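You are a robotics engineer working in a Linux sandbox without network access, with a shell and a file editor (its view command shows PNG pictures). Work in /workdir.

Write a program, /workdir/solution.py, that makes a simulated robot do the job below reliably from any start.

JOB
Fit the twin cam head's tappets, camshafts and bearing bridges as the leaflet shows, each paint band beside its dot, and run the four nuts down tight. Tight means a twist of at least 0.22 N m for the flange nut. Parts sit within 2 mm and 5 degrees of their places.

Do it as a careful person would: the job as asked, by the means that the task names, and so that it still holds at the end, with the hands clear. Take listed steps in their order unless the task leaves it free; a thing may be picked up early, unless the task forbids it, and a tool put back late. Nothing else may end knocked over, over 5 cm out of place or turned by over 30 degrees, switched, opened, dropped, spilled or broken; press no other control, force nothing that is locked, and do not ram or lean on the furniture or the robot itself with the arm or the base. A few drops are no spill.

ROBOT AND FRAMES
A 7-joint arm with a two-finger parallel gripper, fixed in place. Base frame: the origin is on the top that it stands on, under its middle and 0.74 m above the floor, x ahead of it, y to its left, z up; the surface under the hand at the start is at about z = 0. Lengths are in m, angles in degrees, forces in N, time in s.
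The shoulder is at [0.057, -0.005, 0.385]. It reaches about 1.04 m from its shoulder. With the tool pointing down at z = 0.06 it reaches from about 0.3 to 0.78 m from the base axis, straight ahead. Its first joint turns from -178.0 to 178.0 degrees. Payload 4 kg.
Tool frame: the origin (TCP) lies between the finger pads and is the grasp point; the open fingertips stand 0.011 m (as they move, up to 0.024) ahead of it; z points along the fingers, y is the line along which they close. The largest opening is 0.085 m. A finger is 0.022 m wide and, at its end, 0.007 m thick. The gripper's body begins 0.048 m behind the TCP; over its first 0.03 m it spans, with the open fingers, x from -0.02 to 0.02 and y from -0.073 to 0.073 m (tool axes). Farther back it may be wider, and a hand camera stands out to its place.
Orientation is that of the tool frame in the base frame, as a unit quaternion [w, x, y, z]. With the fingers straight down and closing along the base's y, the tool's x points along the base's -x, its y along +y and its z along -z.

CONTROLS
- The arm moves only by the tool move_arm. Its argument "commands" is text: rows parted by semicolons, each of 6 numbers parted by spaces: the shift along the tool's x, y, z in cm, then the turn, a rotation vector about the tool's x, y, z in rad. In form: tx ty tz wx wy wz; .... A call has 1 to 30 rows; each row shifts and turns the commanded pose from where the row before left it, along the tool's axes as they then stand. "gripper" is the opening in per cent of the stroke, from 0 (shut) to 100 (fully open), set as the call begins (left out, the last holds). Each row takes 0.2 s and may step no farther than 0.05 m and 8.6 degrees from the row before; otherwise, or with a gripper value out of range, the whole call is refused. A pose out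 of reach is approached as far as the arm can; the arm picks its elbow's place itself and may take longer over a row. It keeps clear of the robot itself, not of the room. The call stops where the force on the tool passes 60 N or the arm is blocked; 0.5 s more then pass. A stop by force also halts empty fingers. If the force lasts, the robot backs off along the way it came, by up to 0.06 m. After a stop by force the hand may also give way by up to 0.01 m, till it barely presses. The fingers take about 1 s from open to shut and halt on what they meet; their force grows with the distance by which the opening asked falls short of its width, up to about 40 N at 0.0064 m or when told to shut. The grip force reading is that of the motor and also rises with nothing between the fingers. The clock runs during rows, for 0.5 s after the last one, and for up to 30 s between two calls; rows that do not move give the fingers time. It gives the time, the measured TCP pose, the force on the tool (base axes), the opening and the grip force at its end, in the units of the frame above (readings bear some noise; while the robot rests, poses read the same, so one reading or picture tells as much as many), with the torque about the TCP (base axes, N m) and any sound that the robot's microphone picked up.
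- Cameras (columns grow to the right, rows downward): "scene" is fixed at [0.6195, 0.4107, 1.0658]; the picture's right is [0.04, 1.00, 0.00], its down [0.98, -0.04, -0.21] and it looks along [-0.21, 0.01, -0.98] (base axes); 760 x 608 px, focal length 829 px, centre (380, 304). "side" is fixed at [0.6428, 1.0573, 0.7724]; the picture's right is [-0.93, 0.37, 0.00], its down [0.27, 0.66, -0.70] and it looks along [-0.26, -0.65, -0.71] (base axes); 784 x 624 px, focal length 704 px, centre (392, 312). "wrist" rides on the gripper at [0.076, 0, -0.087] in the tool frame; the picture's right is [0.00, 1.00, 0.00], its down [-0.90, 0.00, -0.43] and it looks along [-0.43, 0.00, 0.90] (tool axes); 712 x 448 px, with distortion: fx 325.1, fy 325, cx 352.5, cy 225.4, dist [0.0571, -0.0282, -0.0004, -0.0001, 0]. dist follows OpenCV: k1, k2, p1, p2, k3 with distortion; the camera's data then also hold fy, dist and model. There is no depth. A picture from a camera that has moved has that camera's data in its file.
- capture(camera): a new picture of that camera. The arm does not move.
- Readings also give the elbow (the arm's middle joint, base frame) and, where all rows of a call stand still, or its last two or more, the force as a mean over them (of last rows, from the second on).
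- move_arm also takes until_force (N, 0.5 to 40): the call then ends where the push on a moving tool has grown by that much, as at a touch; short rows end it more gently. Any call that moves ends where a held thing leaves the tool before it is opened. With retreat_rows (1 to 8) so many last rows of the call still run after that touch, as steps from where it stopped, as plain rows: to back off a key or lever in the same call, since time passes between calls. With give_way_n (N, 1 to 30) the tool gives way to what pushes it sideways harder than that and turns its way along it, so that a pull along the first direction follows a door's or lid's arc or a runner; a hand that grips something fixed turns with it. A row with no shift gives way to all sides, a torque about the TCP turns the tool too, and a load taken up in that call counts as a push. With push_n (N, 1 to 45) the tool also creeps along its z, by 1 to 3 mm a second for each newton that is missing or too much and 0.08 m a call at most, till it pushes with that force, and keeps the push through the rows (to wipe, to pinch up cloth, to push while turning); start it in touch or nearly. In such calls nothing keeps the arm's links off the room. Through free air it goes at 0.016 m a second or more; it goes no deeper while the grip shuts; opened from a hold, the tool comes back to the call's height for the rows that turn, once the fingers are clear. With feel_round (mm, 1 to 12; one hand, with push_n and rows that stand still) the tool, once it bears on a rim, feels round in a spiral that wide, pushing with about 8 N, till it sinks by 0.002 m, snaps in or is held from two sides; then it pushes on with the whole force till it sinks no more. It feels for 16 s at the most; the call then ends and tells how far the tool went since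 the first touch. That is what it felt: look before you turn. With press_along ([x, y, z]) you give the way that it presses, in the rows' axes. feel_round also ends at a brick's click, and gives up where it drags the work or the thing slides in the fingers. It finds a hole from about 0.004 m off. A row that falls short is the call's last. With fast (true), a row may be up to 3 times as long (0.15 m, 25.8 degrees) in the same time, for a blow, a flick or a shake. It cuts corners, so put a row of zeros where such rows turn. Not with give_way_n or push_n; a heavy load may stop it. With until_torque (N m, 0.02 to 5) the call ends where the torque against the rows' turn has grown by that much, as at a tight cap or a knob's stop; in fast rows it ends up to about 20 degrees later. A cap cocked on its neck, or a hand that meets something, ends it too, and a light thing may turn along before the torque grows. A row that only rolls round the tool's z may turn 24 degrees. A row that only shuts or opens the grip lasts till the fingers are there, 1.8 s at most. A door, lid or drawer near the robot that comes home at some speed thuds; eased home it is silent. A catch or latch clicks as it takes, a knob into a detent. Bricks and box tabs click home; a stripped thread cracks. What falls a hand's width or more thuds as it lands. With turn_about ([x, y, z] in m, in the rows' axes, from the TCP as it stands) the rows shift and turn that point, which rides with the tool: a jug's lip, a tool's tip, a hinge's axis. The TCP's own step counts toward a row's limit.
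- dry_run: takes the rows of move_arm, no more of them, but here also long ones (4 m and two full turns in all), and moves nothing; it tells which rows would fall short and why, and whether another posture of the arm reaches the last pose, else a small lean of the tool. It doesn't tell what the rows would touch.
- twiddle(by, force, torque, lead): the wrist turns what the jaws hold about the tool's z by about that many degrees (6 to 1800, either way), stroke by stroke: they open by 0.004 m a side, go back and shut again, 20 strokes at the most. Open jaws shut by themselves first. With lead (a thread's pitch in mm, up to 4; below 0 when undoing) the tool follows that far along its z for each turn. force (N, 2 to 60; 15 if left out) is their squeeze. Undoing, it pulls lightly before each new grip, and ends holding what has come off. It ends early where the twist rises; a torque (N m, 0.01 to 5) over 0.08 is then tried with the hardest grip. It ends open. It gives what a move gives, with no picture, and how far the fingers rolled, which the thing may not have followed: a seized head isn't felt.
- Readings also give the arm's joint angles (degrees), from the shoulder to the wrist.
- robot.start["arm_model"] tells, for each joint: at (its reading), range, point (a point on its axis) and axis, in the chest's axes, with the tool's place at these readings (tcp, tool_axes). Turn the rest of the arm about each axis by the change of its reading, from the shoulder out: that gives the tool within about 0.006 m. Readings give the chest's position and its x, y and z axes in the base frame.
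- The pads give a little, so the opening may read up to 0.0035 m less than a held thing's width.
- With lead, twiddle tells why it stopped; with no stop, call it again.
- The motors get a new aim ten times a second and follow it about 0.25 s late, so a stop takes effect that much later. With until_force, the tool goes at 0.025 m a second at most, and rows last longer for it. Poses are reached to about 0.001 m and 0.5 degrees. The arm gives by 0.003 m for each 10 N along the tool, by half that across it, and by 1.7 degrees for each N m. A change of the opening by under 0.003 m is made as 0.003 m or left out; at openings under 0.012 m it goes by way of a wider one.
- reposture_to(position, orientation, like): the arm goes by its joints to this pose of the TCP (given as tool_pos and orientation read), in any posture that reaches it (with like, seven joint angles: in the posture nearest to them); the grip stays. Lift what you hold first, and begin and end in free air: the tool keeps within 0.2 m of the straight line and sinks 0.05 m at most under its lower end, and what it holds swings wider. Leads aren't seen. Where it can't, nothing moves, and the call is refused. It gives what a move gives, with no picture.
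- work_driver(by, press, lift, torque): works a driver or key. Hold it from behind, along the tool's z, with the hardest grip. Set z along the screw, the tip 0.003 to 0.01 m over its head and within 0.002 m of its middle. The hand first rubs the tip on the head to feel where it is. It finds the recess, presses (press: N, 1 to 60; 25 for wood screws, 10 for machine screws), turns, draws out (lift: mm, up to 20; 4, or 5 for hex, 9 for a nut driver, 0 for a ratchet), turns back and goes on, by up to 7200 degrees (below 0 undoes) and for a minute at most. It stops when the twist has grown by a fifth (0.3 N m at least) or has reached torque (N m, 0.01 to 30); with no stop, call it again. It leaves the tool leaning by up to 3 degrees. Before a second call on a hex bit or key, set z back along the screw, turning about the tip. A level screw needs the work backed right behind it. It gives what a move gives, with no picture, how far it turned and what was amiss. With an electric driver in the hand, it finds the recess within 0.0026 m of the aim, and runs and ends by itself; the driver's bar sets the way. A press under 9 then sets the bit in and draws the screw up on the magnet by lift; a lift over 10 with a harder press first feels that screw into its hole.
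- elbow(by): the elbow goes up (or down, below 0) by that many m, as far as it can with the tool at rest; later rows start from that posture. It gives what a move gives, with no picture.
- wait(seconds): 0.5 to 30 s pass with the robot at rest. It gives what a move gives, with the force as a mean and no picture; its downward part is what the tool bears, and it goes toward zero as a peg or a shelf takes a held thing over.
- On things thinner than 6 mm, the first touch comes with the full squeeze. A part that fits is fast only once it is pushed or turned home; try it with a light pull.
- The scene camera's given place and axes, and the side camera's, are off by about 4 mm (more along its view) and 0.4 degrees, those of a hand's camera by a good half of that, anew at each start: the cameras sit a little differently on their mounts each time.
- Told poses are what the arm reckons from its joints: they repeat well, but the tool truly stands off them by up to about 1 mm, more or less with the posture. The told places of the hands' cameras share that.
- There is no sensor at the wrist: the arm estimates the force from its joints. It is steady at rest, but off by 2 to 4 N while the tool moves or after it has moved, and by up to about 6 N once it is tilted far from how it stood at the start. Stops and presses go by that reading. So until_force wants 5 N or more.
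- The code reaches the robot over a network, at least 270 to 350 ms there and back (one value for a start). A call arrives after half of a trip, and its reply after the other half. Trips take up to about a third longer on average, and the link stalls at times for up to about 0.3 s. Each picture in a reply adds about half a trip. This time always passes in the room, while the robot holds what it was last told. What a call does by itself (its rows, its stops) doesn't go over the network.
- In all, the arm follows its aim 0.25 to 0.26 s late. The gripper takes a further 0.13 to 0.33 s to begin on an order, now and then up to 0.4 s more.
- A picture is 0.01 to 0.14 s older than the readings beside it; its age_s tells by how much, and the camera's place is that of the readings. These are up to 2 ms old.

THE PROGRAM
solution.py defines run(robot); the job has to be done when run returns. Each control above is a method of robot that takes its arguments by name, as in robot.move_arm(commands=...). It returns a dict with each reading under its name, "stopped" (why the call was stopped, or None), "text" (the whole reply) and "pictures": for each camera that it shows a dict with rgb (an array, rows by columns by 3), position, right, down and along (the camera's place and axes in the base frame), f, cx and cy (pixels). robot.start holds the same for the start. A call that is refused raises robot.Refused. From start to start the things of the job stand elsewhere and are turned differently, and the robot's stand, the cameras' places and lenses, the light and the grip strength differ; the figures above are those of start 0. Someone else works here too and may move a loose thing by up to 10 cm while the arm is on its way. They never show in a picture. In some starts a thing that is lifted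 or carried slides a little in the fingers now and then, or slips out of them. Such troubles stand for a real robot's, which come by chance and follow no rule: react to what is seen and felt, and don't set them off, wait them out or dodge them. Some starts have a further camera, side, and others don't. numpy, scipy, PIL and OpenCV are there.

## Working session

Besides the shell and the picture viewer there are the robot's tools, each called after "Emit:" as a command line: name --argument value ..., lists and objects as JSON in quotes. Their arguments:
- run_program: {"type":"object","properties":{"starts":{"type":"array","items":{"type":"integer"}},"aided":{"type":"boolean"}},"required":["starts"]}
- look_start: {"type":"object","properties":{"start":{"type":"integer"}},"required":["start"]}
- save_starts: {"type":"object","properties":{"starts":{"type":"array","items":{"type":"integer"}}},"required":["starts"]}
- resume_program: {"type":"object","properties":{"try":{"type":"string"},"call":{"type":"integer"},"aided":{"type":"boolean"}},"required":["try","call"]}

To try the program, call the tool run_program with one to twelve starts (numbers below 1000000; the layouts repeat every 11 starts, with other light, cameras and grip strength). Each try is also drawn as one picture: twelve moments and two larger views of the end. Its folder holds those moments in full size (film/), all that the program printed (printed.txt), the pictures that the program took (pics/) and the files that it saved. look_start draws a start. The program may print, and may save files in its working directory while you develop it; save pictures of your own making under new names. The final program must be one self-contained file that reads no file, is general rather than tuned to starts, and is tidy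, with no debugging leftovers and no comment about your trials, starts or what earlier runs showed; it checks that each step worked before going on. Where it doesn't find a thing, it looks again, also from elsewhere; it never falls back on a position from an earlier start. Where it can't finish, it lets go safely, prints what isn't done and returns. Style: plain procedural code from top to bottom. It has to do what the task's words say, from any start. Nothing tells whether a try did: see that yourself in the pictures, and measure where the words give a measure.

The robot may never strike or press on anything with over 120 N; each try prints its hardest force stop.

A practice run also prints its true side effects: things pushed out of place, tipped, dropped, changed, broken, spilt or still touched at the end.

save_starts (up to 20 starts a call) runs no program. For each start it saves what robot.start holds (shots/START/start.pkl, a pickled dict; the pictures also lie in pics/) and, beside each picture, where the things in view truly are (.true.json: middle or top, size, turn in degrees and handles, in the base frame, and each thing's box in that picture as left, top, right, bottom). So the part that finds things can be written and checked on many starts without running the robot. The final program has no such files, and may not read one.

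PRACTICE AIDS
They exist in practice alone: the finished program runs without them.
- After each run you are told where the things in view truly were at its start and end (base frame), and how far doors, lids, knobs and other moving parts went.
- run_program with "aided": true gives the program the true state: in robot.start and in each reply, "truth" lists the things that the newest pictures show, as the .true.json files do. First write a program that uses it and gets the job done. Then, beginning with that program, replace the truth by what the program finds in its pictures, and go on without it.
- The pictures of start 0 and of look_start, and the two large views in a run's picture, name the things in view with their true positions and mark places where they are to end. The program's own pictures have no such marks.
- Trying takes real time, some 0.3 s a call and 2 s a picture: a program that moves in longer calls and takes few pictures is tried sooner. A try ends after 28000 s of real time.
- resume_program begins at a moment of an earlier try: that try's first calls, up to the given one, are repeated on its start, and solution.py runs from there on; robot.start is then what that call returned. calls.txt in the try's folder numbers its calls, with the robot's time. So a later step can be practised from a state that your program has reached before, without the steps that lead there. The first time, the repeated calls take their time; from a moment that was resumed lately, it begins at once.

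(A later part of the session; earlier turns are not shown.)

```bash
cd /workdir && sed -n 1,520p solution.py
```

```text
"""Fit the twin cam head's tappets, camshafts, bearing bridges and nuts.

The head and the parts are found by fitting their outlines to the edges in the hand camera's pictures.
Each part is fitted in the leaflet's order and checked. One that slips or has been moved is sought,
stood upright and fitted. The fingers run the nuts down, a wrist's turn at a time.

Lengths are in metres and angles in radians. A pose is a pair (position, 3 x 3 axes).
"""
from collections import namedtuple
from contextlib import suppress
from itertools import islice, product
from types import SimpleNamespace

import cv2
import numpy as np
from scipy.ndimage import gaussian_filter1d, minimum_filter
from scipy.spatial.transform import Rotation

DEG = np.pi / 180
UP = np.array([0.0, 0.0, 1.0])
EYE = np.eye(3)
ORIGIN = np.zeros(3), EYE

# The arm and the hand.
SHOULDER = np.array([0.06, 0.0, 0.385])
WRIST_TO_TCP = 0.3095
WRIST_REACH = (0.255, 0.722)
CAMERA = np.array([0.0756, 0.0, -0.0859])
STROKE = 0.0852
ROLL = 170 * DEG
RELEASE = 0.0045
TRAVEL = 0.17
TALLEST = 0.13

# The head, in its own frame: the blue dot lies towards +y and the sprockets go towards +x.
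FACE = 0.062
BORES = (-0.075, -0.0342, 0.0342, 0.075)
CAM_LINE = 0.028
SADDLE = 0.086
PEDESTAL = 0.1025
STUD_LINE = 0.0473
STUD_TOP = 0.115
TAPPET_TOP = 0.070
BRIDGE_TOP = 0.104
NUT_HEIGHT = 0.008
NUT_TOP = BRIDGE_TOP + NUT_HEIGHT
LEAD_IN = 0.003
PITCH = 0.00125
TIGHT = 0.22
FIRM_GRIP = 33

# The parts. The origin is the middle of the top face, or of a camshaft's paint band, and x runs
# along a part, so that the jaws close along y. rest: the origin's height on a tray; bite: how far
# the fingertips reach below the origin; play: what the jaws open beyond the width; entry: how far
# the part slides in to its place; short: how much of that it does by its own weight, since the
# fingers are in the way; slack: how much sooner yet it may be let go.
Part = namedtuple('Part', 'shape tray width height rest bite play entry short slack')
PARTS = {
    'inlet tappet': Part('tappet', 'blue', 0.028, 0.024, 0.029, 0.017, 0.009, 0.016, 0.010, 0.002),
    'exhaust tappet': Part('tappet', 'blue', 0.024, 0.024, 0.029, 0.017, 0.009, 0.016, 0.010, 0.002),
    'inlet camshaft': Part('camshaft', 'green', 0.020, 0.0, 0.032, 0.020, 0.008, 0.014, 0.0, 0.0025),
    'exhaust camshaft': Part('camshaft', 'green', 0.020, 0.0, 0.032, 0.020, 0.008, 0.014, 0.0, 0.0025),
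    'bridge': Part('bridge', 'green', 0.016, 0.018, 0.023, 0.015, 0.006, 0.029, 0.007, 0.003),
    'nut': Part('nut', 'blue', 0.013, NUT_HEIGHT, 0.019, 0.0052, 0.008, 0.003, 0.0, 0.0009),
}
FLANGE = 0.0174
TRAY_FLOOR = 0.005
TRAY_RIM = 0.013
CELL = 0.005

# Where on a pad a part may be held: how far along the tool's x from its middle, and from its tip.
PAD_SPOTS = [(along / 1000, depth / 1000) for along in (0, -2.5, 2.5, -5, 5) for depth in (2.2, 3.5, 6, 10, 15)]

arm = SimpleNamespace()
world = SimpleNamespace()


# ---------------------------------------------------------------- geometry

def vec(*values):
    return np.array(values, float)


def norm(v):
    return np.linalg.norm(v, axis=-1)


def unit(v):
    return v / np.maximum(norm(v), 1e-12)[..., None]


def wrap(angle, period=2 * np.pi):
    return (angle + period / 2) % period - period / 2


def turned(rotation_vector):
    return Rotation.from_rotvec(rotation_vector).as_matrix()


def turn_of(axes):
    return Rotation.from_matrix(axes).as_rotvec()


def spin(yaw):
    return turned(UP * yaw)


def heading(direction):
    return np.arctan2(direction[1], direction[0])


def tilt_of(axes):
    return np.arccos(np.clip(axes[2, 2], -1, 1))


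def around(centre, radius, count=16):
    angles = np.arange(count) * 2 * np.pi / count
    return centre + radius * np.c_[np.cos(angles), np.sin(angles), 0 * angles]


def grid_of(halves, steps):
    ranges = [np.arange(-int(half / step), int(half / step) + 1) * step for half, step in zip(halves, steps)]
    return np.stack(np.meshgrid(*ranges), -1).reshape(-1, 3)


def compose(a, b):
    return a[0] + a[1] @ b[0], a[1] @ b[1]


def inverse(pose):
    return -pose[1].T @ pose[0], pose[1].T


def raised(pose, by):
    return pose[0] + UP * by, pose[1]


def spun(pose, yaw):
    return pose[0], pose[1] @ spin(yaw)


def rolled(pose, angle):
    return pose[0], pose[1] @ turned([angle, 0, 0])


def backed(tool, by):
    """The tool drawn upwards in the plane of its pads, so that they do not rub on what is between them."""
    across = tool[1][:, 1]
    return tool[0] + by * unit(UP - across[2] * across), tool[1]


def at_height(pose, z):
    return raised(pose, z - pose[0][2])


def attitude(yaw, lean=(0.0, 0.0)):
    """Tool axes with the camera's side towards yaw and the fingers down, swung that way and to its left by lean."""
    return spin(yaw) @ turned([lean[1], -lean[0], 0.0]) @ np.diag([1.0, -1.0, -1.0])


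def yaw_and_lean(axes):
    lean = unit(axes[:2, 2]) * tilt_of(-axes)
    yaw = heading(turned([-lean[1], lean[0], 0.0]) @ axes[:, 0])
    return yaw, lean @ spin(yaw)[:2, :2]


def wrist_of(pose):
    return pose[0] - WRIST_TO_TCP * pose[1][:, 2] - SHOULDER


def in_reach(pose):
    return WRIST_REACH[0] < norm(wrist_of(pose)) < WRIST_REACH[1]


def drawn_in(pose):
    """The pose shifted towards the base as far as it takes to bring it within reach."""
    wrist = wrist_of(pose)
    excess = norm(wrist[:2]) - np.sqrt((WRIST_REACH[1] + 0.008) ** 2 - wrist[2] ** 2)
    return pose[0] - max(excess, 0) * unit(wrist * [1, 1, 0]), pose[1]


def alike(pose, other, distance, angle):
    return norm(pose[0] - other[0]) < distance and np.trace(pose[1].T @ other[1]) > 1 + 2 * np.cos(angle)


def roll_of(pose):
    """The tool's yaw counted from the arm's own plane."""
    return wrap(yaw_and_lean(pose[1])[0] - heading(wrist_of(pose)))


def tip_length(gap):
    """How far the fingertips stand ahead of the TCP at this opening."""
    return np.sqrt(0.0571 ** 2 - (gap / 2 - 0.0049) ** 2) - 0.0331


def box(pose, x, y, z):
    """A box with these ranges in the frame of pose, as its own pose and its half sizes."""
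    low, high = np.array([x, y, z], float).T
    return compose(pose, ((low + high) / 2, EYE)), np.abs(high - low) / 2


def corners_of(boxes):
    signs = np.stack(np.meshgrid(*[[-1, 1]] * 3), -1).reshape(-1, 3)
    return np.vstack([centre + (signs * half) @ axes.T for (centre, axes), half in boxes])


def finger_boxes(tool, gap):
    tip, inner = tip_length(gap), gap / 2
    boxes = []
    for side in (-1, 1):
        for half, y, z in ((0.011, (inner, inner + 0.007), (tip - 0.038, tip)),
                           (0.009, (inner + 0.006, inner + 0.0135), (tip - 0.04, tip - 0.006)),
                           (0.014, (inner + 0.002, inner + 0.018), (tip - 0.05, tip - 0.036)),
                           (0.018, (inner + 0.004, inner + 0.033), (tip - 0.062, tip - 0.043)),
                           (0.019, (inner / 2, inner / 2 + 0.052), (-0.06, tip - 0.06))):
            boxes.append(box(tool, (-half, half), side * vec(*y), z))
    return boxes


def gripper_boxes(tool, gap):
    return finger_boxes(tool, gap) + [box(tool, (-0.02, 0.02), (-0.072, 0.072), (-0.1, -0.05))]


def hand_boxes(tool, gap):
    return gripper_boxes(tool, gap) + [
        box(tool, (-0.056, 0.1), (-0.02, 0.02), (-0.17, -0.082)),
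        box(tool, (-0.038, 0.038), (-0.038, 0.038), (-0.3, -0.096))]


def part_boxes(kind, pose):
    shape, half = PARTS[kind].shape, PARTS[kind].width / 2
    if shape == 'tappet':
        return [box(spun(pose, yaw * DEG), (-0.87 * half, 0.87 * half), (-0.5 * half, 0.5 * half), (-0.024, 0))
                for yaw in (0, 60, 120)]
    if shape == 'nut':
        return [box(pose, (-0.008, 0.008), (-0.008, 0.008), (-NUT_HEIGHT, 0))]
    if shape == 'bridge':
        return [box(pose, (-0.056, 0.056), (-half, half), (-0.018, 0))]
    lobes = [box(pose, (x - 0.006, x + 0.006), np.sign(x) * vec(-0.015, 0.022), (-0.015, 0.015)) for x in BORES]
    return lobes + [box(pose, (-0.112, 0.121), (-half, half), (-half, half)),
                    box(pose, (0.121, 0.128), (-0.023, 0.023), (-0.012, 0.012)),
                    box(pose, (0.121, 0.128), (-0.012, 0.012), (-0.0235, 0.0235))]


def hull_of(kind, pose):
    """A part's outermost points."""
    part = PARTS[kind]
    if part.shape == 'tappet':
        rings = [(0, part.width / 2, 24), (-part.height, part.width / 2, 24)]
    elif part.shape == 'nut':
        rings = [(0, 0.007, 24), (-0.0068, FLANGE / 2, 24), (-part.height, FLANGE / 2, 24)]
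    else:
        return corners_of(part_boxes(kind, pose))
    return pose[0] + np.vstack([around(z * UP, radius, count) for z, radius, count in rings]) @ pose[1].T


def lowest_of(kind, pose):
    return hull_of(kind, pose)[:, 2].min()


def middle_of(kind, pose):
    return pose[0] - PARTS[kind].height / 2 * pose[1][:, 2]


def deck_boxes(head):
    """What stands on the head's face: pedestals, studs and the parts fitted so far."""
    boxes = []
    for x in (-PEDESTAL, PEDESTAL):
        boxes.append(box(head, (x - 0.008, x + 0.008), (-0.056, 0.056), (FACE, SADDLE)))
        boxes += [box(head, (x - 0.004, x + 0.004), (y - 0.004, y + 0.004), (SADDLE, STUD_TOP))
                  for y in (-STUD_LINE, STUD_LINE)]
    for kind, place in world.fitted:
        boxes += part_boxes(kind, compose(head, place))
    return boxes


def held_boxes(tool):
    return part_boxes(world.kind, compose(tool, world.held)) if world.held else []


def head_boxes():
    return deck_boxes(world.head) + [box(world.head, (-0.12, 0.12), (-0.065, 0.065), (0, FACE))]


def level_at(point):
    """The height of what a small thing at this point lies on: the head, a tray or the table."""
    for (centre, axes), half in head_boxes()[-1:] + world.pans:
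        if (np.abs((point - centre) @ axes)[:2] < half[:2] - 0.003).all():
            return centre[2] + half[2]
    return 0.0


def surface_points(boxes):
    points = [np.zeros((0, 3))]
    for (centre, axes), half in boxes:
        grid = np.stack(np.meshgrid(*[np.linspace(-1, 1, 2 + int(h / 0.003)) for h in half]), -1).reshape(-1, 3)
        points.append(centre + (grid[np.abs(grid).max(1) == 1] * half) @ axes.T)
    return np.vstack(points)


def clearance(tool, gap, points):
    """The least distance between the hand and the points."""
    local = (points - tool[0]) @ tool[1]
    local = local[(np.abs(local - vec(0.02, 0, -0.13)) < vec(0.11, 0.12, 0.18)).all(1)]
    if not len(local):
        return 0.02
    return min(norm(np.maximum(np.abs(local - centre) - half, 0)).min()
               for (centre, _), half in hand_boxes(ORIGIN, gap))


# ---------------------------------------------------------------- moving

def take_reading(reply):
    w, x, y, z = reply['orientation']
    arm.pose = vec(*reply['tool_pos']) - arm.bias, Rotation.from_quat([x, y, z, w]).as_matrix()
    arm.gap, arm.joints, arm.reply = reply['finger_gap'], vec(*reply['joint angles']) * DEG, reply
    return reply


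def reset_aim():
    """Rows start from the commanded pose, which is not told: begin estimating it anew."""
    arm.aim = arm.pose
    arm.doubt = np.diag([0.0015] * 3 + [0.3 * DEG] * 3) ** 2


def refine_aim():
    """One Kalman step of the commanded pose from the pose at which the tool stands in free air."""
    miss = np.r_[arm.pose[0] - arm.aim[0], turn_of(arm.pose[1] @ arm.aim[1].T)]
    if norm(miss[:3]) > 0.006 or norm(miss[3:]) > 2 * DEG:
        reset_aim()
        return
    noise = np.diag([0.0003] * 3 + [0.15 * DEG] * 3) ** 2
    gain = arm.doubt @ np.linalg.inv(arm.doubt + noise)
    step = gain @ miss
    arm.aim = arm.aim[0] + step[:3], turned(step[3:]) @ arm.aim[1]
    arm.doubt = arm.doubt - gain @ arm.doubt + np.diag([0.00018] * 3 + [0.02 * DEG] * 3) ** 2


def wrist_roll():
    """The roll of the commanded pose; the last joint tells which way round the wrist is wound."""
    return arm.joints[6] + wrap(roll_of(arm.aim) - arm.joints[6])


def path_through(goals, step, turn):
    """Poses from the commanded pose through the goals; the wrist turns the way its joint allows."""
    here, roll, poses = arm.aim, wrist_roll(), []
    for goal in goals:
        (yaw, lean), (_, new_lean) = yaw_and_lean(here[1]), yaw_and_lean(goal[1])
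        new_roll = roll + wrap(roll_of(goal) - roll)
        if abs(new_roll) > 185 * DEG and abs(new_roll) > abs(roll) + 5 * DEG:
            new_roll = wrap(new_roll)
        sweep = new_roll - roll + wrap(heading(wrist_of(goal)) - heading(wrist_of(here)))
        count = int(max(norm(goal[0] - here[0]) / step, np.hypot(sweep, norm(new_lean - lean)) / turn)) + 1
        shares = list(np.arange(1, count + 1) / count)
        if 0.012 < norm(goal[0] - here[0]) / count < 0.05:
            shares.insert(-1, 1 - 0.2 / count)
        poses += [drawn_in((here[0] + s * (goal[0] - here[0]), attitude(yaw + s * sweep, lean + s * (new_lean - lean))))
                  for s in shares]
        here, roll = goal, new_roll
    return poses


def rows_of(poses):
    rows = []
    for a, b in zip([arm.aim] + poses, poses):
        shift, axes = compose(inverse(a), b)
        rows.append(' '.join('%.6f' % v for v in np.r_[100 * shift, turn_of(axes)]))
    return '; '.join(rows)


def feasible(*goals):
    rows = rows_of(path_through(goals, 0.5, 70 * DEG))
    return 'would fall short' not in arm.robot.dry_run(commands=rows)['text']


def follow(poses, gap=None, **options):
    """Run the rows through these poses. Returns why the arm stopped early, or None."""
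    if gap is not None:
        options['gripper'] = float(np.clip(100 * gap / STROKE, 0, 100))
    for first in range(0, len(poses), 30):
        start, batch = arm.aim, poses[first:first + 30]
        reply = take_reading(arm.robot.move_arm(commands=rows_of(batch), **options))
        options.pop('gripper', None)
        arm.aim = batch[-1]
        way = arm.aim[0] - start[0]
        drift = np.eye(6)
        drift[:3, 3:] = np.cross(way, EYE)
        arm.doubt = drift @ arm.doubt @ drift.T
        if 'until_force' in options and reply['stopped'] and 'as was asked' in reply['stopped']:
            line = unit(way)
            arm.aim = start[0] + line * ((arm.pose[0] - start[0]) @ line), arm.aim[1]
            arm.doubt[:3, :3] += np.outer(line, line) * 0.0015 ** 2 + EYE * 0.0003 ** 2
            return reply['stopped']
        if reply['stopped'] or 'out of reach' in reply['text']:
            reset_aim()
            return reply['stopped'] or 'out of reach'
        if 'push_n' in options or norm(arm.pose[0] - arm.aim[0]) > 0.012:
            reset_aim()
    return None


def move(*goals, step=0.04, **options):
    return follow(path_through(goals, step, 8 * DEG), **options)


def lower_to(goal, force=7):
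    """Go to the goal slowly, up to the first touch. Returns the height that is left."""
    move(goal, step=0.004, until_force=force)
    return arm.pose[0][2] - goal[0][2]


def hover_over(goal):
    """Sink to a little above the goal, unless something is in the way, and see how far the aim has drifted."""
    if lower_to(raised(goal, 0.02), 14) < 0.005:
        refine_aim()


def feel_in():
    """Rub what is held round on the rim that it bears on, till it sinks in."""
    follow([arm.aim] * 2, push_n=10, feel_round=3, press_along=list(-arm.aim[1][2]))


def set_jaws(gap):
    follow([arm.aim], gap=gap)


def roll_by(angle, lift, **options):
    """Shift up or down by lift, then turn about the tool's own axis, anticlockwise from above."""
    start, count = raised(arm.aim, lift), int(abs(angle) / (15 * DEG)) + 1
    return follow([spun(start, -angle * k / count) for k in range(count + 1)], **options)


def safe_height(axes):
    """The height from which the hand, turned this way, and what it holds are clear of everything on the table."""
    hanging = -lowest_of(world.kind, compose((0 * UP, axes), world.held)) if world.held else 0.0
    return max(TRAVEL, TALLEST + hanging) + 0.04 * (tilt_of(-axes) > 32 * DEG)


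def aloft(pose):
    return at_height(pose, max(pose[0][2], safe_height(pose[1])))


def open_wide():
    """Rise clear of everything and open the jaws, so that they hide little."""
    if arm.gap < STROKE - 0.002:
        move(aloft(arm.aim))
        set_jaws(STROKE)


def lift_elbow():
    """Bring the elbow back up if it has swung far out to one side."""
    line = unit(wrist_of(arm.pose))
    side = unit(np.cross(UP, line))
    elbow = arm.reply['elbow'] - SHOULDER
    if np.arctan2(abs(elbow @ side), elbow @ np.cross(line, side)) > 55 * DEG:
        take_reading(arm.robot.elbow(by=0.3))
        reset_aim()


def unflip_wrist():
    """Bring the wrist back if it has flipped over, which halves the turn that it has left either way."""
    if abs(arm.joints[4]) < 110 * DEG or arm.joints[5] > 0:
        return
    goal = arm.aim
    move(at_height(goal, max(goal[0][2], 0.32)))
    like = np.r_[arm.joints[:4], wrap(arm.joints[4:] * [1, -1, 1] + [np.pi, 0, np.pi])] / DEG
    with suppress(arm.robot.Refused):
        take_reading(arm.robot.reposture_to(position=arm.reply['tool_pos'], orientation=arm.reply['orientation'],
                                            like=like.tolist()))
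        reset_aim()
    move(goal)


def travel(goal):
    """Straight up and across above everything, to the goal. Tells whether the hand got there."""
    height = max(safe_height(arm.aim[1]), safe_height(goal[1]))
    rise = [at_height(arm.aim, height)] if arm.aim[0][2] < height - 0.005 else []
    if move(*rise, goal) or norm(arm.pose[0] - goal[0]) > 0.01:
        return False
    if not world.held:
        lift_elbow()
        unflip_wrist()
    return True


# ---------------------------------------------------------------- seeing

def told_pose(picture):
    u, _, v = np.linalg.svd(np.array([picture['right'], picture['down'], picture['along']], float).T)
    return vec(*picture['position']), u @ v


def camera_of(picture, on_hand):
    cam = SimpleNamespace(
        image=picture['rgb'].astype(np.float32), told=told_pose(picture),
        focus=vec(picture['f'], picture.get('fy', picture['f'])), centre=vec(picture['cx'], picture['cy']),
        dist=picture.get('dist', np.zeros(5)), on_hand=on_hand, tool=arm.pose, before=None)
    if on_hand:
        cam.image *= world.balance
        cam.image = masked(cam, gripper_boxes(arm.pose, arm.gap), 0.0015)
    return cam


def snapshot(name='wrist'):
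    """A new picture. The hand camera's told place is also the steadiest reading of the tool's pose."""
    picture = arm.robot.capture(camera=name)['pictures'][name]
    if name == 'wrist':
        pose = compose(told_pose(picture), inverse(arm.camera))
        arm.bias += 0.15 * (arm.pose[0] - pose[0])
        arm.pose = pose
        refine_aim()
    return camera_of(picture, name == 'wrist')


def eye_of(cam):
    return compose(cam.told, world.mount) if cam.on_hand else cam.told


def project(cam, points):
    position, axes = eye_of(cam)
```

Emit:
run_program --starts '[54,55,56,57,58,59,60,61,62,63,64,65]'

```text
start 54: the program ran to its end; ended at 1309 s after 662 calls; force stops 0; side effects: none; picture: runs/035_start54/film.png
truly, at the start (base frame, m): twin cam head middle [0.321, 0.405, 0.058], turned 175.0 degrees; inlet tappet middle [0.719, 0.318, 0.017], turned -177.0 degrees; inlet tappet middle [0.669, 0.316, 0.017], turned -177.0 degrees; inlet tappet middle [0.62, 0.313, 0.017], turned -177.0 degrees; inlet tappet middle [0.57, 0.31, 0.017], turned -177.0 degrees; inlet camshaft middle [0.033, 0.323, 0.032], turned -169.0 degrees; exhaust tappet middle [0.716, 0.373, 0.017], turned -177.0 degrees; exhaust tappet middle [0.666, 0.37, 0.017], turned -177.0 degrees; exhaust tappet middle [0.616, 0.368, 0.017], turned -177.0 degrees; exhaust tappet middle [0.566, 0.365, 0.017], turned -177.0 degrees; exhaust camshaft middle [0.022, 0.378, 0.032], turned -169.0 degrees; bearing bridge middle [0.058, 0.427, 0.014], turned 101.0 degrees; bearing bridge middle [0.052, 0.46, 0.014], turned 101.0 degrees; flange nut middle [0.713, 0.428, 0.015], turned -177.0 degrees; flange nut middle [0.663, 0.425, 0.015], turned -177.0 degrees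; flange nut middle [0.613, 0.422, 0.015], turned -177.0 degrees
truly, at the end (base frame, m): twin cam head middle [0.323, 0.408, 0.058], turned 175.0 degrees; inlet tappet middle [0.246, 0.386, 0.058], turned 29.0 degrees; inlet tappet middle [0.287, 0.383, 0.058], turned -151.0 degrees; inlet tappet middle [0.355, 0.377, 0.058], turned 152.0 degrees; inlet tappet middle [0.396, 0.373, 0.058], turned 1.0 degrees; inlet camshaft middle [0.314, 0.38, 0.086], turned 175.0 degrees; exhaust tappet middle [0.25, 0.442, 0.058], turned 7.0 degrees; exhaust tappet middle [0.291, 0.438, 0.058], turned -125.0 degrees; exhaust tappet middle [0.36, 0.432, 0.058], turned -151.0 degrees; exhaust tappet middle [0.401, 0.429, 0.058], turned 1.0 degrees; exhaust camshaft middle [0.319, 0.436, 0.086], turned 175.0 degrees; bearing bridge middle [0.426, 0.399, 0.095], turned -5.0 degrees; bearing bridge middle [0.221, 0.417, 0.095], turned 175.0 degrees; flange nut middle [0.217, 0.369, 0.108], turned -141.0 degrees; flange nut middle [0.225, 0.464, 0.108], turned 130.0 degrees; flange nut middle [0.422, 0.351, 0.108], turned 159.0 degrees
solution.py:881: RuntimeWarning: invalid value encountered in divide
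  return ((slope ** 2).sum(2) / ((np.abs(slope) ** 2).sum(2) + 3.0 ** 2)).astype(np.complex64)

start 55: the program ran to its end; ended at 1132 s after 591 calls; force stops 0; side effects: none; picture: runs/035_start55/film.png
truly, at the start (base frame, m): twin cam head middle [0.41, 0.368, 0.058], turned 11.0 degrees; inlet tappet middle [0.333, 0.043, 0.017], turned 96.0 degrees; inlet tappet middle [0.327, 0.092, 0.017], turned 96.0 degrees; inlet tappet middle [0.322, 0.142, 0.017], turned 96.0 degrees; inlet tappet middle [0.316, 0.192, 0.017], turned 96.0 degrees; inlet camshaft middle [0.302, 0.682, 0.032], turned 89.0 degrees; exhaust tappet middle [0.387, 0.049, 0.017], turned 96.0 degrees; exhaust tappet middle [0.382, 0.098, 0.017], turned 96.0 degrees; exhaust tappet middle [0.376, 0.148, 0.017], turned 96.0 degrees; exhaust tappet middle [0.371, 0.198, 0.017], turned 96.0 degrees; exhaust camshaft middle [0.358, 0.681, 0.032], turned 89.0 degrees; bearing bridge middle [0.397, 0.635, 0.014], turned -1.0 degrees; bearing bridge middle [0.431, 0.634, 0.014], turned -1.0 degrees; flange nut middle [0.442, 0.055, 0.015], turned 96.0 degrees; flange nut middle [0.437, 0.104, 0.015], turned 96.0 degrees; flange nut middle [0.431, 0.154, 0.015], turned 96.0 degrees
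truly, at the end (base frame, m): twin cam head middle [0.41, 0.367, 0.058], turned 10.0 degrees; inlet tappet middle [0.479, 0.408, 0.058], turned -65.0 degrees; inlet tappet middle [0.439, 0.4, 0.058], turned 120.0 degrees; inlet tappet middle [0.371, 0.388, 0.058], turned 121.0 degrees; inlet tappet middle [0.331, 0.38, 0.058], turned 76.0 degrees; inlet camshaft middle [0.413, 0.396, 0.086], turned 10.0 degrees; exhaust tappet middle [0.489, 0.353, 0.058], turned -110.0 degrees; exhaust tappet middle [0.449, 0.345, 0.058], turned 159.0 degrees; exhaust tappet middle [0.381, 0.333, 0.058], turned 121.0 degrees; exhaust tappet middle [0.341, 0.326, 0.058], turned 115.0 degrees; exhaust camshaft middle [0.423, 0.341, 0.086], turned 10.0 degrees; bearing bridge middle [0.511, 0.385, 0.095], turned 11.0 degrees; bearing bridge middle [0.309, 0.348, 0.095], turned 11.0 degrees; flange nut middle [0.503, 0.432, 0.108], turned 116.0 degrees; flange nut middle [0.52, 0.339, 0.108], turned 117.0 degrees; flange nut middle [0.3, 0.395, 0.108], turned 87.0 degrees
solution.py:881: RuntimeWarning: invalid value encountered in divide
  return ((slope ** 2).sum(2) / ((np.abs(slope) ** 2).sum(2) + 3.0 ** 2)).astype(np.complex64)

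start 56: the program ran to its end; ended at 1221 s after 630 calls; force stops 1, the hardest at 60 N; side effects: none; picture: runs/035_start56/film.png
truly, at the start (base frame, m): twin cam head middle [0.387, 0.413, 0.058], turned 171.0 degrees; inlet tappet middle [0.328, 0.011, 0.017], turned 100.0 degrees; inlet tappet middle [0.319, 0.061, 0.017], turned 100.0 degrees; inlet tappet middle [0.311, 0.11, 0.017], turned 100.0 degrees; inlet tappet middle [0.302, 0.159, 0.017], turned 100.0 degrees; inlet camshaft middle [0.318, 0.678, 0.032], turned 85.0 degrees; exhaust tappet middle [0.382, 0.021, 0.017], turned 100.0 degrees; exhaust tappet middle [0.373, 0.07, 0.017], turned 100.0 degrees; exhaust tappet middle [0.365, 0.119, 0.017], turned 100.0 degrees; exhaust tappet middle [0.356, 0.169, 0.017], turned 100.0 degrees; exhaust camshaft middle [0.374, 0.673, 0.032], turned 85.0 degrees; bearing bridge middle [0.41, 0.625, 0.014], turned -5.0 degrees; bearing bridge middle [0.444, 0.622, 0.014], turned -5.0 degrees; flange nut middle [0.436, 0.03, 0.015], turned 100.0 degrees; flange nut middle [0.428, 0.08, 0.015], turned 100.0 degrees; flange nut middle [0.419, 0.129, 0.015], turned 100.0 degrees
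truly, at the end (base frame, m): twin cam head middle [0.392, 0.418, 0.058], turned 172.0 degrees; inlet tappet middle [0.313, 0.4, 0.058], turned 31.0 degrees; inlet tappet middle [0.354, 0.394, 0.058], turned 139.0 degrees; inlet tappet middle [0.422, 0.385, 0.058], turned 120.0 degrees; inlet tappet middle [0.463, 0.38, 0.058], turned 110.0 degrees; inlet camshaft middle [0.381, 0.391, 0.086], turned 172.0 degrees; exhaust tappet middle [0.321, 0.455, 0.058], turned 95.0 degrees; exhaust tappet middle [0.361, 0.45, 0.058], turned 170.0 degrees; exhaust tappet middle [0.43, 0.441, 0.058], turned 119.0 degrees; exhaust tappet middle [0.47, 0.435, 0.058], turned -86.0 degrees; exhaust camshaft middle [0.388, 0.446, 0.086], turned 172.0 degrees; bearing bridge middle [0.494, 0.404, 0.095], turned -8.0 degrees; bearing bridge middle [0.29, 0.432, 0.095], turned -8.0 degrees; flange nut middle [0.283, 0.384, 0.108], turned 101.0 degrees; flange nut middle [0.296, 0.478, 0.108], turned 71.0 degrees; flange nut middle [0.487, 0.357, 0.108], turned 130.0 degrees
solution.py:881: RuntimeWarning: invalid value encountered in divide
  return ((slope ** 2).sum(2) / ((np.abs(slope) ** 2).sum(2) + 3.0 ** 2)).astype(np.complex64)

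start 57: the program ran to its end; ended at 1192 s after 641 calls; force stops 0; side effects: none; picture: runs/035_start57/film.png
truly, at the start (base frame, m): twin cam head middle [0.343, 0.312, 0.058], turned 169.0 degrees; inlet tappet middle [0.736, 0.28, 0.017], turned -167.0 degrees; inlet tappet middle [0.688, 0.269, 0.017], turned -167.0 degrees; inlet tappet middle [0.639, 0.258, 0.017], turned -167.0 degrees; inlet tappet middle [0.59, 0.246, 0.017], turned -167.0 degrees; inlet camshaft middle [0.036, 0.265, 0.032], turned 172.0 degrees; exhaust tappet middle [0.724, 0.334, 0.017], turned -167.0 degrees; exhaust tappet middle [0.675, 0.323, 0.017], turned -167.0 degrees; exhaust tappet middle [0.627, 0.311, 0.017], turned -167.0 degrees; exhaust tappet middle [0.578, 0.3, 0.017], turned -167.0 degrees; exhaust camshaft middle [0.043, 0.32, 0.032], turned 172.0 degrees; bearing bridge middle [0.094, 0.353, 0.014], turned 82.0 degrees; bearing bridge middle [0.099, 0.387, 0.014], turned 82.0 degrees; flange nut middle [0.711, 0.388, 0.015], turned -167.0 degrees; flange nut middle [0.663, 0.376, 0.015], turned -167.0 degrees; flange nut middle [0.614, 0.365, 0.015], turned -167.0 degrees
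truly, at the end (base frame, m): twin cam head middle [0.344, 0.315, 0.058], turned 169.0 degrees; inlet tappet middle [0.265, 0.302, 0.058], turned -2.0 degrees; inlet tappet middle [0.305, 0.294, 0.058], turned -157.0 degrees; inlet tappet middle [0.373, 0.281, 0.058], turned -149.0 degrees; inlet tappet middle [0.413, 0.273, 0.058], turned -1.0 degrees; inlet camshaft middle [0.332, 0.289, 0.086], turned 169.0 degrees; exhaust tappet middle [0.276, 0.357, 0.058], turned 0.0 degrees; exhaust tappet middle [0.316, 0.349, 0.058], turned -127.0 degrees; exhaust tappet middle [0.384, 0.336, 0.058], turned -149.0 degrees; exhaust tappet middle [0.424, 0.328, 0.058], turned -1.0 degrees; exhaust camshaft middle [0.343, 0.344, 0.086], turned 169.0 degrees; bearing bridge middle [0.446, 0.295, 0.095], turned -11.0 degrees; bearing bridge middle [0.244, 0.335, 0.095], turned 169.0 degrees; flange nut middle [0.234, 0.288, 0.108], turned -148.0 degrees; flange nut middle [0.253, 0.382, 0.108], turned -118.0 degrees; flange nut middle [0.436, 0.248, 0.108], turned 153.0 degrees
solution.py:881: RuntimeWarning: invalid value encountered in divide
  return ((slope ** 2).sum(2) / ((np.abs(slope) ** 2).sum(2) + 3.0 ** 2)).astype(np.complex64)

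start 58: the program ran to its end; ended at 1190 s after 620 calls; force stops 0; side effects: none; picture: runs/035_start58/film.png
truly, at the start (base frame, m): twin cam head middle [0.36, 0.333, 0.058], turned 91.0 degrees; inlet tappet middle [0.298, -0.052, 0.017], turned 86.0 degrees; inlet tappet middle [0.302, -0.002, 0.017], turned 86.0 degrees; inlet tappet middle [0.305, 0.048, 0.017], turned 86.0 degrees; inlet tappet middle [0.309, 0.098, 0.017], turned 86.0 degrees; inlet camshaft middle [0.314, 0.629, 0.032], turned 92.0 degrees; exhaust tappet middle [0.353, -0.056, 0.017], turned 86.0 degrees; exhaust tappet middle [0.357, -0.006, 0.017], turned 86.0 degrees; exhaust tappet middle [0.36, 0.044, 0.017], turned 86.0 degrees; exhaust tappet middle [0.364, 0.094, 0.017], turned 86.0 degrees; exhaust camshaft middle [0.37, 0.631, 0.032], turned 92.0 degrees; bearing bridge middle [0.411, 0.587, 0.014], turned 2.0 degrees; bearing bridge middle [0.445, 0.588, 0.014], turned 2.0 degrees; flange nut middle [0.408, -0.06, 0.015], turned 86.0 degrees; flange nut middle [0.412, -0.01, 0.015], turned 86.0 degrees; flange nut middle [0.415, 0.04, 0.015], turned 86.0 degrees
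truly, at the end (base frame, m): twin cam head middle [0.364, 0.332, 0.058], turned 91.0 degrees; inlet tappet middle [0.335, 0.407, 0.058], turned 75.0 degrees; inlet tappet middle [0.335, 0.366, 0.058], turned 120.0 degrees; inlet tappet middle [0.336, 0.297, 0.058], turned 118.0 degrees; inlet tappet middle [0.337, 0.256, 0.058], turned 102.0 degrees; inlet camshaft middle [0.336, 0.339, 0.086], turned 91.0 degrees; exhaust tappet middle [0.391, 0.408, 0.058], turned 119.0 degrees; exhaust tappet middle [0.391, 0.367, 0.058], turned 164.0 degrees; exhaust tappet middle [0.392, 0.298, 0.058], turned 123.0 degrees; exhaust tappet middle [0.393, 0.257, 0.058], turned 178.0 degrees; exhaust camshaft middle [0.392, 0.34, 0.086], turned 91.0 degrees; bearing bridge middle [0.366, 0.228, 0.095], turned -89.0 degrees; bearing bridge middle [0.363, 0.435, 0.095], turned -89.0 degrees; flange nut middle [0.315, 0.434, 0.108], turned 107.0 degrees; flange nut middle [0.41, 0.435, 0.108], turned 109.0 degrees; flange nut middle [0.318, 0.228, 0.108], turned 107.0 degrees
solution.py:881: RuntimeWarning: invalid value encountered in divide
  return ((slope ** 2).sum(2) / ((np.abs(slope) ** 2).sum(2) + 3.0 ** 2)).astype(np.complex64)

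start 59: the program ran to its end; ended at 1140 s after 576 calls; force stops 0; side effects: none; picture: runs/035_start59/film.png
truly, at the start (base frame, m): twin cam head middle [0.338, 0.327, 0.058], turned -102.0 degrees; inlet tappet middle [0.708, 0.281, 0.017], turned -179.0 degrees; inlet tappet middle [0.658, 0.28, 0.017], turned -179.0 degrees; inlet tappet middle [0.608, 0.278, 0.017], turned -179.0 degrees; inlet tappet middle [0.558, 0.277, 0.017], turned -179.0 degrees; inlet camshaft middle [0.014, 0.28, 0.032], turned -172.0 degrees; exhaust tappet middle [0.706, 0.336, 0.017], turned -179.0 degrees; exhaust tappet middle [0.656, 0.335, 0.017], turned -179.0 degrees; exhaust tappet middle [0.606, 0.333, 0.017], turned -179.0 degrees; exhaust tappet middle [0.556, 0.332, 0.017], turned -179.0 degrees; exhaust camshaft middle [0.006, 0.335, 0.032], turned -172.0 degrees; bearing bridge middle [0.045, 0.381, 0.014], turned 98.0 degrees; bearing bridge middle [0.04, 0.415, 0.014], turned 98.0 degrees; flange nut middle [0.705, 0.391, 0.015], turned -179.0 degrees; flange nut middle [0.655, 0.39, 0.015], turned -179.0 degrees; flange nut middle [0.605, 0.388, 0.015], turned -179.0 degrees
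truly, at the end (base frame, m): twin cam head middle [0.338, 0.327, 0.058], turned -102.0 degrees; inlet tappet middle [0.349, 0.248, 0.058], turned 178.0 degrees; inlet tappet middle [0.358, 0.288, 0.058], turned -157.0 degrees; inlet tappet middle [0.372, 0.355, 0.058], turned -112.0 degrees; inlet tappet middle [0.381, 0.395, 0.058], turned -159.0 degrees; inlet camshaft middle [0.364, 0.313, 0.086], turned -102.0 degrees; exhaust tappet middle [0.294, 0.259, 0.058], turned 2.0 degrees; exhaust tappet middle [0.303, 0.299, 0.058], turned -112.0 degrees; exhaust tappet middle [0.318, 0.367, 0.058], turned -157.0 degrees; exhaust tappet middle [0.326, 0.407, 0.058], turned 81.0 degrees; exhaust camshaft middle [0.309, 0.326, 0.086], turned -102.0 degrees; bearing bridge middle [0.359, 0.428, 0.095], turned 78.0 degrees; bearing bridge middle [0.316, 0.227, 0.095], turned 78.0 degrees; flange nut middle [0.363, 0.216, 0.108], turned -149.0 degrees; flange nut middle [0.27, 0.236, 0.108], turned 153.0 degrees; flange nut middle [0.406, 0.418, 0.108], turned -179.0 degrees
solution.py:881: RuntimeWarning: invalid value encountered in divide
  return ((slope ** 2).sum(2) / ((np.abs(slope) ** 2).sum(2) + 3.0 ** 2)).astype(np.complex64)

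start 60: the program ran to its end; ended at 1174 s after 629 calls; force stops 0; side effects: none; picture: runs/035_start60/film.png
truly, at the start (base frame, m): twin cam head middle [0.363, 0.289, 0.058], turned 156.0 degrees; inlet tappet middle [0.333, -0.07, 0.017], turned 101.0 degrees; inlet tappet middle [0.324, -0.021, 0.017], turned 101.0 degrees; inlet tappet middle [0.314, 0.028, 0.017], turned 101.0 degrees; inlet tappet middle [0.304, 0.077, 0.017], turned 101.0 degrees; inlet camshaft middle [0.317, 0.645, 0.032], turned 97.0 degrees; exhaust tappet middle [0.387, -0.059, 0.017], turned 101.0 degrees; exhaust tappet middle [0.378, -0.01, 0.017], turned 101.0 degrees; exhaust tappet middle [0.368, 0.039, 0.017], turned 101.0 degrees; exhaust tappet middle [0.358, 0.088, 0.017], turned 101.0 degrees; exhaust camshaft middle [0.373, 0.652, 0.032], turned 97.0 degrees; bearing bridge middle [0.418, 0.612, 0.014], turned 7.0 degrees; bearing bridge middle [0.452, 0.616, 0.014], turned 7.0 degrees; flange nut middle [0.441, -0.049, 0.015], turned 101.0 degrees; flange nut middle [0.432, 0.0, 0.015], turned 101.0 degrees; flange nut middle [0.422, 0.049, 0.015], turned 101.0 degrees
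truly, at the end (base frame, m): twin cam head middle [0.372, 0.294, 0.058], turned 157.0 degrees; inlet tappet middle [0.292, 0.297, 0.058], turned 78.0 degrees; inlet tappet middle [0.329, 0.282, 0.058], turned 140.0 degrees; inlet tappet middle [0.393, 0.255, 0.058], turned 140.0 degrees; inlet tappet middle [0.431, 0.239, 0.058], turned 106.0 degrees; inlet camshaft middle [0.355, 0.271, 0.086], turned 157.0 degrees; exhaust tappet middle [0.313, 0.349, 0.058], turned 79.0 degrees; exhaust tappet middle [0.351, 0.333, 0.058], turned -174.0 degrees; exhaust tappet middle [0.415, 0.306, 0.058], turned 139.0 degrees; exhaust tappet middle [0.452, 0.291, 0.058], turned -164.0 degrees; exhaust camshaft middle [0.375, 0.323, 0.086], turned 157.0 degrees; bearing bridge middle [0.467, 0.254, 0.095], turned -23.0 degrees; bearing bridge middle [0.277, 0.334, 0.095], turned -23.0 degrees; flange nut middle [0.259, 0.29, 0.108], turned 112.0 degrees; flange nut middle [0.295, 0.378, 0.108], turned 173.0 degrees; flange nut middle [0.448, 0.21, 0.108], turned 143.0 degrees
solution.py:881: RuntimeWarning: invalid value encountered in divide
  return ((slope ** 2).sum(2) / ((np.abs(slope) ** 2).sum(2) + 3.0 ** 2)).astype(np.complex64)

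start 61: the program ran to its end; ended at 1235 s after 644 calls; force stops 0; side effects: none; picture: runs/035_start61/film.png
truly, at the start (base frame, m): twin cam head middle [0.353, 0.415, 0.058], turned 159.0 degrees; inlet tappet middle [0.747, 0.35, 0.017], turned -161.0 degrees; inlet tappet middle [0.7, 0.333, 0.017], turned -161.0 degrees; inlet tappet middle [0.653, 0.317, 0.017], turned -161.0 degrees; inlet tappet middle [0.606, 0.301, 0.017], turned -161.0 degrees; inlet camshaft middle [0.028, 0.326, 0.032], turned 165.0 degrees; exhaust tappet middle [0.729, 0.402, 0.017], turned -161.0 degrees; exhaust tappet middle [0.682, 0.385, 0.017], turned -161.0 degrees; exhaust tappet middle [0.635, 0.369, 0.017], turned -161.0 degrees; exhaust tappet middle [0.588, 0.352, 0.017], turned -161.0 degrees; exhaust camshaft middle [0.042, 0.38, 0.032], turned 165.0 degrees; bearing bridge middle [0.096, 0.407, 0.014], turned 75.0 degrees; bearing bridge middle [0.105, 0.44, 0.014], turned 75.0 degrees; flange nut middle [0.711, 0.454, 0.015], turned -161.0 degrees; flange nut middle [0.664, 0.437, 0.015], turned -161.0 degrees; flange nut middle [0.617, 0.421, 0.015], turned -161.0 degrees
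truly, at the end (base frame, m): twin cam head middle [0.359, 0.419, 0.058], turned 159.0 degrees; inlet tappet middle [0.278, 0.42, 0.058], turned -60.0 degrees; inlet tappet middle [0.316, 0.405, 0.058], turned -138.0 degrees; inlet tappet middle [0.381, 0.38, 0.058], turned -146.0 degrees; inlet tappet middle [0.419, 0.365, 0.058], turned -11.0 degrees; inlet camshaft middle [0.342, 0.395, 0.086], turned 159.0 degrees; exhaust tappet middle [0.299, 0.472, 0.058], turned 14.0 degrees; exhaust tappet middle [0.337, 0.457, 0.058], turned -122.0 degrees; exhaust tappet middle [0.401, 0.432, 0.058], turned -135.0 degrees; exhaust tappet middle [0.439, 0.417, 0.058], turned -5.0 degrees; exhaust camshaft middle [0.362, 0.447, 0.086], turned 159.0 degrees; bearing bridge middle [0.263, 0.457, 0.095], turned 158.0 degrees; bearing bridge middle [0.455, 0.381, 0.095], turned -21.0 degrees; flange nut middle [0.245, 0.412, 0.108], turned -154.0 degrees; flange nut middle [0.28, 0.5, 0.108], turned 117.0 degrees; flange nut middle [0.437, 0.337, 0.108], turned 175.0 degrees
solution.py:881: RuntimeWarning: invalid value encountered in divide
  return ((slope ** 2).sum(2) / ((np.abs(slope) ** 2).sum(2) + 3.0 ** 2)).astype(np.complex64)

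start 62: the program ran to its end; ended at 1216 s after 644 calls; force stops 0; side effects: none; picture: runs/035_start62/film.png
truly, at the start (base frame, m): twin cam head middle [0.259, 0.321, 0.058], turned -107.0 degrees; inlet tappet middle [0.674, 0.251, 0.017], turned 170.0 degrees; inlet tappet middle [0.625, 0.26, 0.017], turned 170.0 degrees; inlet tappet middle [0.575, 0.268, 0.017], turned 170.0 degrees; inlet tappet middle [0.526, 0.277, 0.017], turned 170.0 degrees; inlet camshaft middle [-0.023, 0.271, 0.032], turned -177.0 degrees; exhaust tappet middle [0.683, 0.305, 0.017], turned 170.0 degrees; exhaust tappet middle [0.634, 0.314, 0.017], turned 170.0 degrees; exhaust tappet middle [0.585, 0.322, 0.017], turned 170.0 degrees; exhaust tappet middle [0.536, 0.331, 0.017], turned 170.0 degrees; exhaust camshaft middle [-0.026, 0.327, 0.032], turned -177.0 degrees; bearing bridge middle [0.017, 0.37, 0.014], turned 93.0 degrees; bearing bridge middle [0.015, 0.404, 0.014], turned 93.0 degrees; flange nut middle [0.693, 0.359, 0.015], turned 170.0 degrees; flange nut middle [0.643, 0.368, 0.015], turned 170.0 degrees; flange nut middle [0.594, 0.377, 0.015], turned 170.0 degrees
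truly, at the end (base frame, m): twin cam head middle [0.257, 0.322, 0.058], turned -108.0 degrees; inlet tappet middle [0.26, 0.242, 0.058], turned 180.0 degrees; inlet tappet middle [0.273, 0.281, 0.058], turned -165.0 degrees; inlet tappet middle [0.294, 0.346, 0.058], turned -119.0 degrees; inlet tappet middle [0.307, 0.385, 0.058], turned -120.0 degrees; inlet camshaft middle [0.281, 0.307, 0.086], turned -108.0 degrees; exhaust tappet middle [0.207, 0.259, 0.058], turned -118.0 degrees; exhaust tappet middle [0.22, 0.298, 0.058], turned -165.0 degrees; exhaust tappet middle [0.241, 0.363, 0.058], turned -165.0 degrees; exhaust tappet middle [0.254, 0.402, 0.058], turned -165.0 degrees; exhaust camshaft middle [0.228, 0.324, 0.086], turned -108.0 degrees; bearing bridge middle [0.289, 0.42, 0.095], turned 72.0 degrees; bearing bridge middle [0.225, 0.224, 0.095], turned 72.0 degrees; flange nut middle [0.27, 0.209, 0.108], turned 145.0 degrees; flange nut middle [0.18, 0.239, 0.108], turned 145.0 degrees; flange nut middle [0.334, 0.405, 0.108], turned 174.0 degrees
solution.py:881: RuntimeWarning: invalid value encountered in divide
  return ((slope ** 2).sum(2) / ((np.abs(slope) ** 2).sum(2) + 3.0 ** 2)).astype(np.complex64)

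start 63: the program ran to its end; ended at 1167 s after 640 calls; force stops 0; side effects: none; picture: runs/035_start63/film.png
truly, at the start (base frame, m): twin cam head middle [0.244, 0.327, 0.058], turned 78.0 degrees; inlet tappet middle [0.698, 0.304, 0.017], turned -160.0 degrees; inlet tappet middle [0.651, 0.287, 0.017], turned -160.0 degrees; inlet tappet middle [0.604, 0.27, 0.017], turned -160.0 degrees; inlet tappet middle [0.556, 0.253, 0.017], turned -160.0 degrees; inlet camshaft middle [-0.013, 0.25, 0.032], turned 174.0 degrees; exhaust tappet middle [0.679, 0.356, 0.017], turned -160.0 degrees; exhaust tappet middle [0.632, 0.339, 0.017], turned -160.0 degrees; exhaust tappet middle [0.585, 0.322, 0.017], turned -160.0 degrees; exhaust tappet middle [0.538, 0.305, 0.017], turned -160.0 degrees; exhaust camshaft middle [-0.008, 0.305, 0.032], turned 174.0 degrees; bearing bridge middle [0.042, 0.34, 0.014], turned 84.0 degrees; bearing bridge middle [0.045, 0.374, 0.014], turned 84.0 degrees; flange nut middle [0.661, 0.407, 0.015], turned -160.0 degrees; flange nut middle [0.614, 0.391, 0.015], turned -160.0 degrees; flange nut middle [0.567, 0.374, 0.015], turned -160.0 degrees
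truly, at the end (base frame, m): twin cam head middle [0.254, 0.321, 0.058], turned 76.0 degrees; inlet tappet middle [0.245, 0.4, 0.058], turned -86.0 degrees; inlet tappet middle [0.235, 0.361, 0.058], turned -130.0 degrees; inlet tappet middle [0.219, 0.294, 0.058], turned -131.0 degrees; inlet tappet middle [0.209, 0.254, 0.058], turned -88.0 degrees; inlet camshaft middle [0.229, 0.334, 0.086], turned 76.0 degrees; exhaust tappet middle [0.3, 0.387, 0.058], turned -142.0 degrees; exhaust tappet middle [0.29, 0.347, 0.058], turned -97.0 degrees; exhaust tappet middle [0.273, 0.28, 0.058], turned -142.0 degrees; exhaust tappet middle [0.264, 0.241, 0.058], turned -130.0 degrees; exhaust camshaft middle [0.283, 0.321, 0.086], turned 76.0 degrees; bearing bridge middle [0.23, 0.22, 0.095], turned 76.0 degrees; bearing bridge middle [0.279, 0.42, 0.095], turned 76.0 degrees; flange nut middle [0.233, 0.432, 0.108], turned -179.0 degrees; flange nut middle [0.325, 0.409, 0.108], turned -118.0 degrees; flange nut middle [0.184, 0.232, 0.108], turned 151.0 degrees
solution.py:881: RuntimeWarning: invalid value encountered in divide
  return ((slope ** 2).sum(2) / ((np.abs(slope) ** 2).sum(2) + 3.0 ** 2)).astype(np.complex64)

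start 64: the program ran to its end; ended at 1192 s after 624 calls; force stops 0; side effects: none; picture: runs/035_start64/film.png
truly, at the start (base frame, m): twin cam head middle [0.476, 0.002, 0.058], turned 5.0 degrees; inlet tappet middle [0.707, -0.306, 0.017], turned 144.0 degrees; inlet tappet middle [0.666, -0.277, 0.017], turned 144.0 degrees; inlet tappet middle [0.626, -0.248, 0.017], turned 144.0 degrees; inlet tappet middle [0.585, -0.218, 0.017], turned 144.0 degrees; inlet camshaft middle [0.196, 0.183, 0.032], turned 139.0 degrees; exhaust tappet middle [0.739, -0.262, 0.017], turned 144.0 degrees; exhaust tappet middle [0.699, -0.233, 0.017], turned 144.0 degrees; exhaust tappet middle [0.658, -0.203, 0.017], turned 144.0 degrees; exhaust tappet middle [0.618, -0.174, 0.017], turned 144.0 degrees; exhaust camshaft middle [0.233, 0.225, 0.032], turned 139.0 degrees; bearing bridge middle [0.293, 0.225, 0.014], turned 49.0 degrees; bearing bridge middle [0.316, 0.25, 0.014], turned 49.0 degrees; flange nut middle [0.771, -0.218, 0.015], turned 144.0 degrees; flange nut middle [0.731, -0.188, 0.015], turned 144.0 degrees; flange nut middle [0.69, -0.159, 0.015], turned 144.0 degrees
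truly, at the end (base frame, m): twin cam head middle [0.475, -0.006, 0.058], turned 5.0 degrees; inlet tappet middle [0.547, 0.028, 0.058], turned -151.0 degrees; inlet tappet middle [0.507, 0.025, 0.058], turned 164.0 degrees; inlet tappet middle [0.438, 0.019, 0.058], turned 173.0 degrees; inlet tappet middle [0.397, 0.016, 0.058], turned -106.0 degrees; inlet camshaft middle [0.48, 0.023, 0.086], turned 5.0 degrees; exhaust tappet middle [0.552, -0.028, 0.058], turned 152.0 degrees; exhaust tappet middle [0.511, -0.031, 0.058], turned -168.0 degrees; exhaust tappet middle [0.443, -0.036, 0.058], turned 164.0 degrees; exhaust tappet middle [0.402, -0.04, 0.058], turned 166.0 degrees; exhaust camshaft middle [0.485, -0.033, 0.086], turned 5.0 degrees; bearing bridge middle [0.372, -0.014, 0.095], turned 5.0 degrees; bearing bridge middle [0.577, 0.002, 0.095], turned 5.0 degrees; flange nut middle [0.573, 0.05, 0.108], turned 47.0 degrees; flange nut middle [0.581, -0.045, 0.108], turned 167.0 degrees; flange nut middle [0.368, 0.033, 0.108], turned 137.0 degrees
solution.py:881: RuntimeWarning: invalid value encountered in divide
  return ((slope ** 2).sum(2) / ((np.abs(slope) ** 2).sum(2) + 3.0 ** 2)).astype(np.complex64)

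start 65: the program ran to its end; ended at 1286 s after 646 calls; force stops 0; side effects: none; picture: runs/035_start65/film.png
truly, at the start (base frame, m): twin cam head middle [0.321, 0.405, 0.058], turned 175.0 degrees; inlet tappet middle [0.719, 0.319, 0.017], turned -177.0 degrees; inlet tappet middle [0.669, 0.316, 0.017], turned -177.0 degrees; inlet tappet middle [0.619, 0.313, 0.017], turned -177.0 degrees; inlet tappet middle [0.57, 0.31, 0.017], turned -177.0 degrees; inlet camshaft middle [0.033, 0.323, 0.032], turned -169.0 degrees; exhaust tappet middle [0.716, 0.374, 0.017], turned -177.0 degrees; exhaust tappet middle [0.666, 0.371, 0.017], turned -177.0 degrees; exhaust tappet middle [0.616, 0.368, 0.017], turned -177.0 degrees; exhaust tappet middle [0.566, 0.365, 0.017], turned -177.0 degrees; exhaust camshaft middle [0.022, 0.378, 0.032], turned -169.0 degrees; bearing bridge middle [0.058, 0.427, 0.014], turned 101.0 degrees; bearing bridge middle [0.052, 0.46, 0.014], turned 101.0 degrees; flange nut middle [0.713, 0.429, 0.015], turned -177.0 degrees; flange nut middle [0.663, 0.426, 0.015], turned -177.0 degrees; flange nut middle [0.613, 0.423, 0.015], turned -177.0 degrees
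truly, at the end (base frame, m): twin cam head middle [0.324, 0.409, 0.058], turned 175.0 degrees; inlet tappet middle [0.247, 0.387, 0.058], turned 29.0 degrees; inlet tappet middle [0.288, 0.384, 0.058], turned -151.0 degrees; inlet tappet middle [0.356, 0.379, 0.058], turned -151.0 degrees; inlet tappet middle [0.397, 0.375, 0.058], turned 2.0 degrees; inlet camshaft middle [0.315, 0.382, 0.086], turned 175.0 degrees; exhaust tappet middle [0.251, 0.443, 0.058], turned 3.0 degrees; exhaust tappet middle [0.292, 0.44, 0.058], turned -124.0 degrees; exhaust tappet middle [0.361, 0.434, 0.058], turned -151.0 degrees; exhaust tappet middle [0.401, 0.431, 0.058], turned 2.0 degrees; exhaust camshaft middle [0.319, 0.438, 0.086], turned 175.0 degrees; bearing bridge middle [0.427, 0.401, 0.095], turned -5.0 degrees; bearing bridge middle [0.222, 0.418, 0.095], turned 175.0 degrees; flange nut middle [0.218, 0.37, 0.108], turned -140.0 degrees; flange nut middle [0.225, 0.465, 0.108], turned 130.0 degrees; flange nut middle [0.423, 0.354, 0.108], turned -141.0 degrees
solution.py:881: RuntimeWarning: invalid value encountered in divide
  return ((slope ** 2).sum(2) / ((np.abs(slope) ** 2).sum(2) + 3.0 ** 2)).astype(np.complex64)
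```

```bash
cd /workdir; for s in 54 55 56 57 58 59 60 61 62 63 64 65; do echo "== $s"; cat runs/035_start$s/printed.txt | cut -c1-200 | grep -v 'RuntimeWarning\|slope \*\*' | head -5; done; ls runs/035_start56 runs/035_start56/film; ls runs/035_start56/pics | wc -l; grep -n -i 'stop' runs/035_start56/calls.txt | cut -c1-220 | head -20; head -5 runs/035_start56/calls.txt | cut -c1-250
```

```text
== 54
== 55
== 56
== 57
== 58
== 59
== 60
== 61
== 62
== 63
== 64
== 65
runs/035_start56:
calls.txt
film
film.png
pics
printed.txt
solution.py

runs/035_start56/film:
00_0s.png
01_46s.png
02_79s.png
03_129s.png
04_190s.png
05_298s.png
06_414s.png
07_610s.png
08_714s.png
09_889s.png
10_1039s.png
11_1221s.png
296
1 0.2 s capture
2 4.8 s move_arm
3 5.2 s capture
4 8.7 s move_arm
5 9.0 s capture
```

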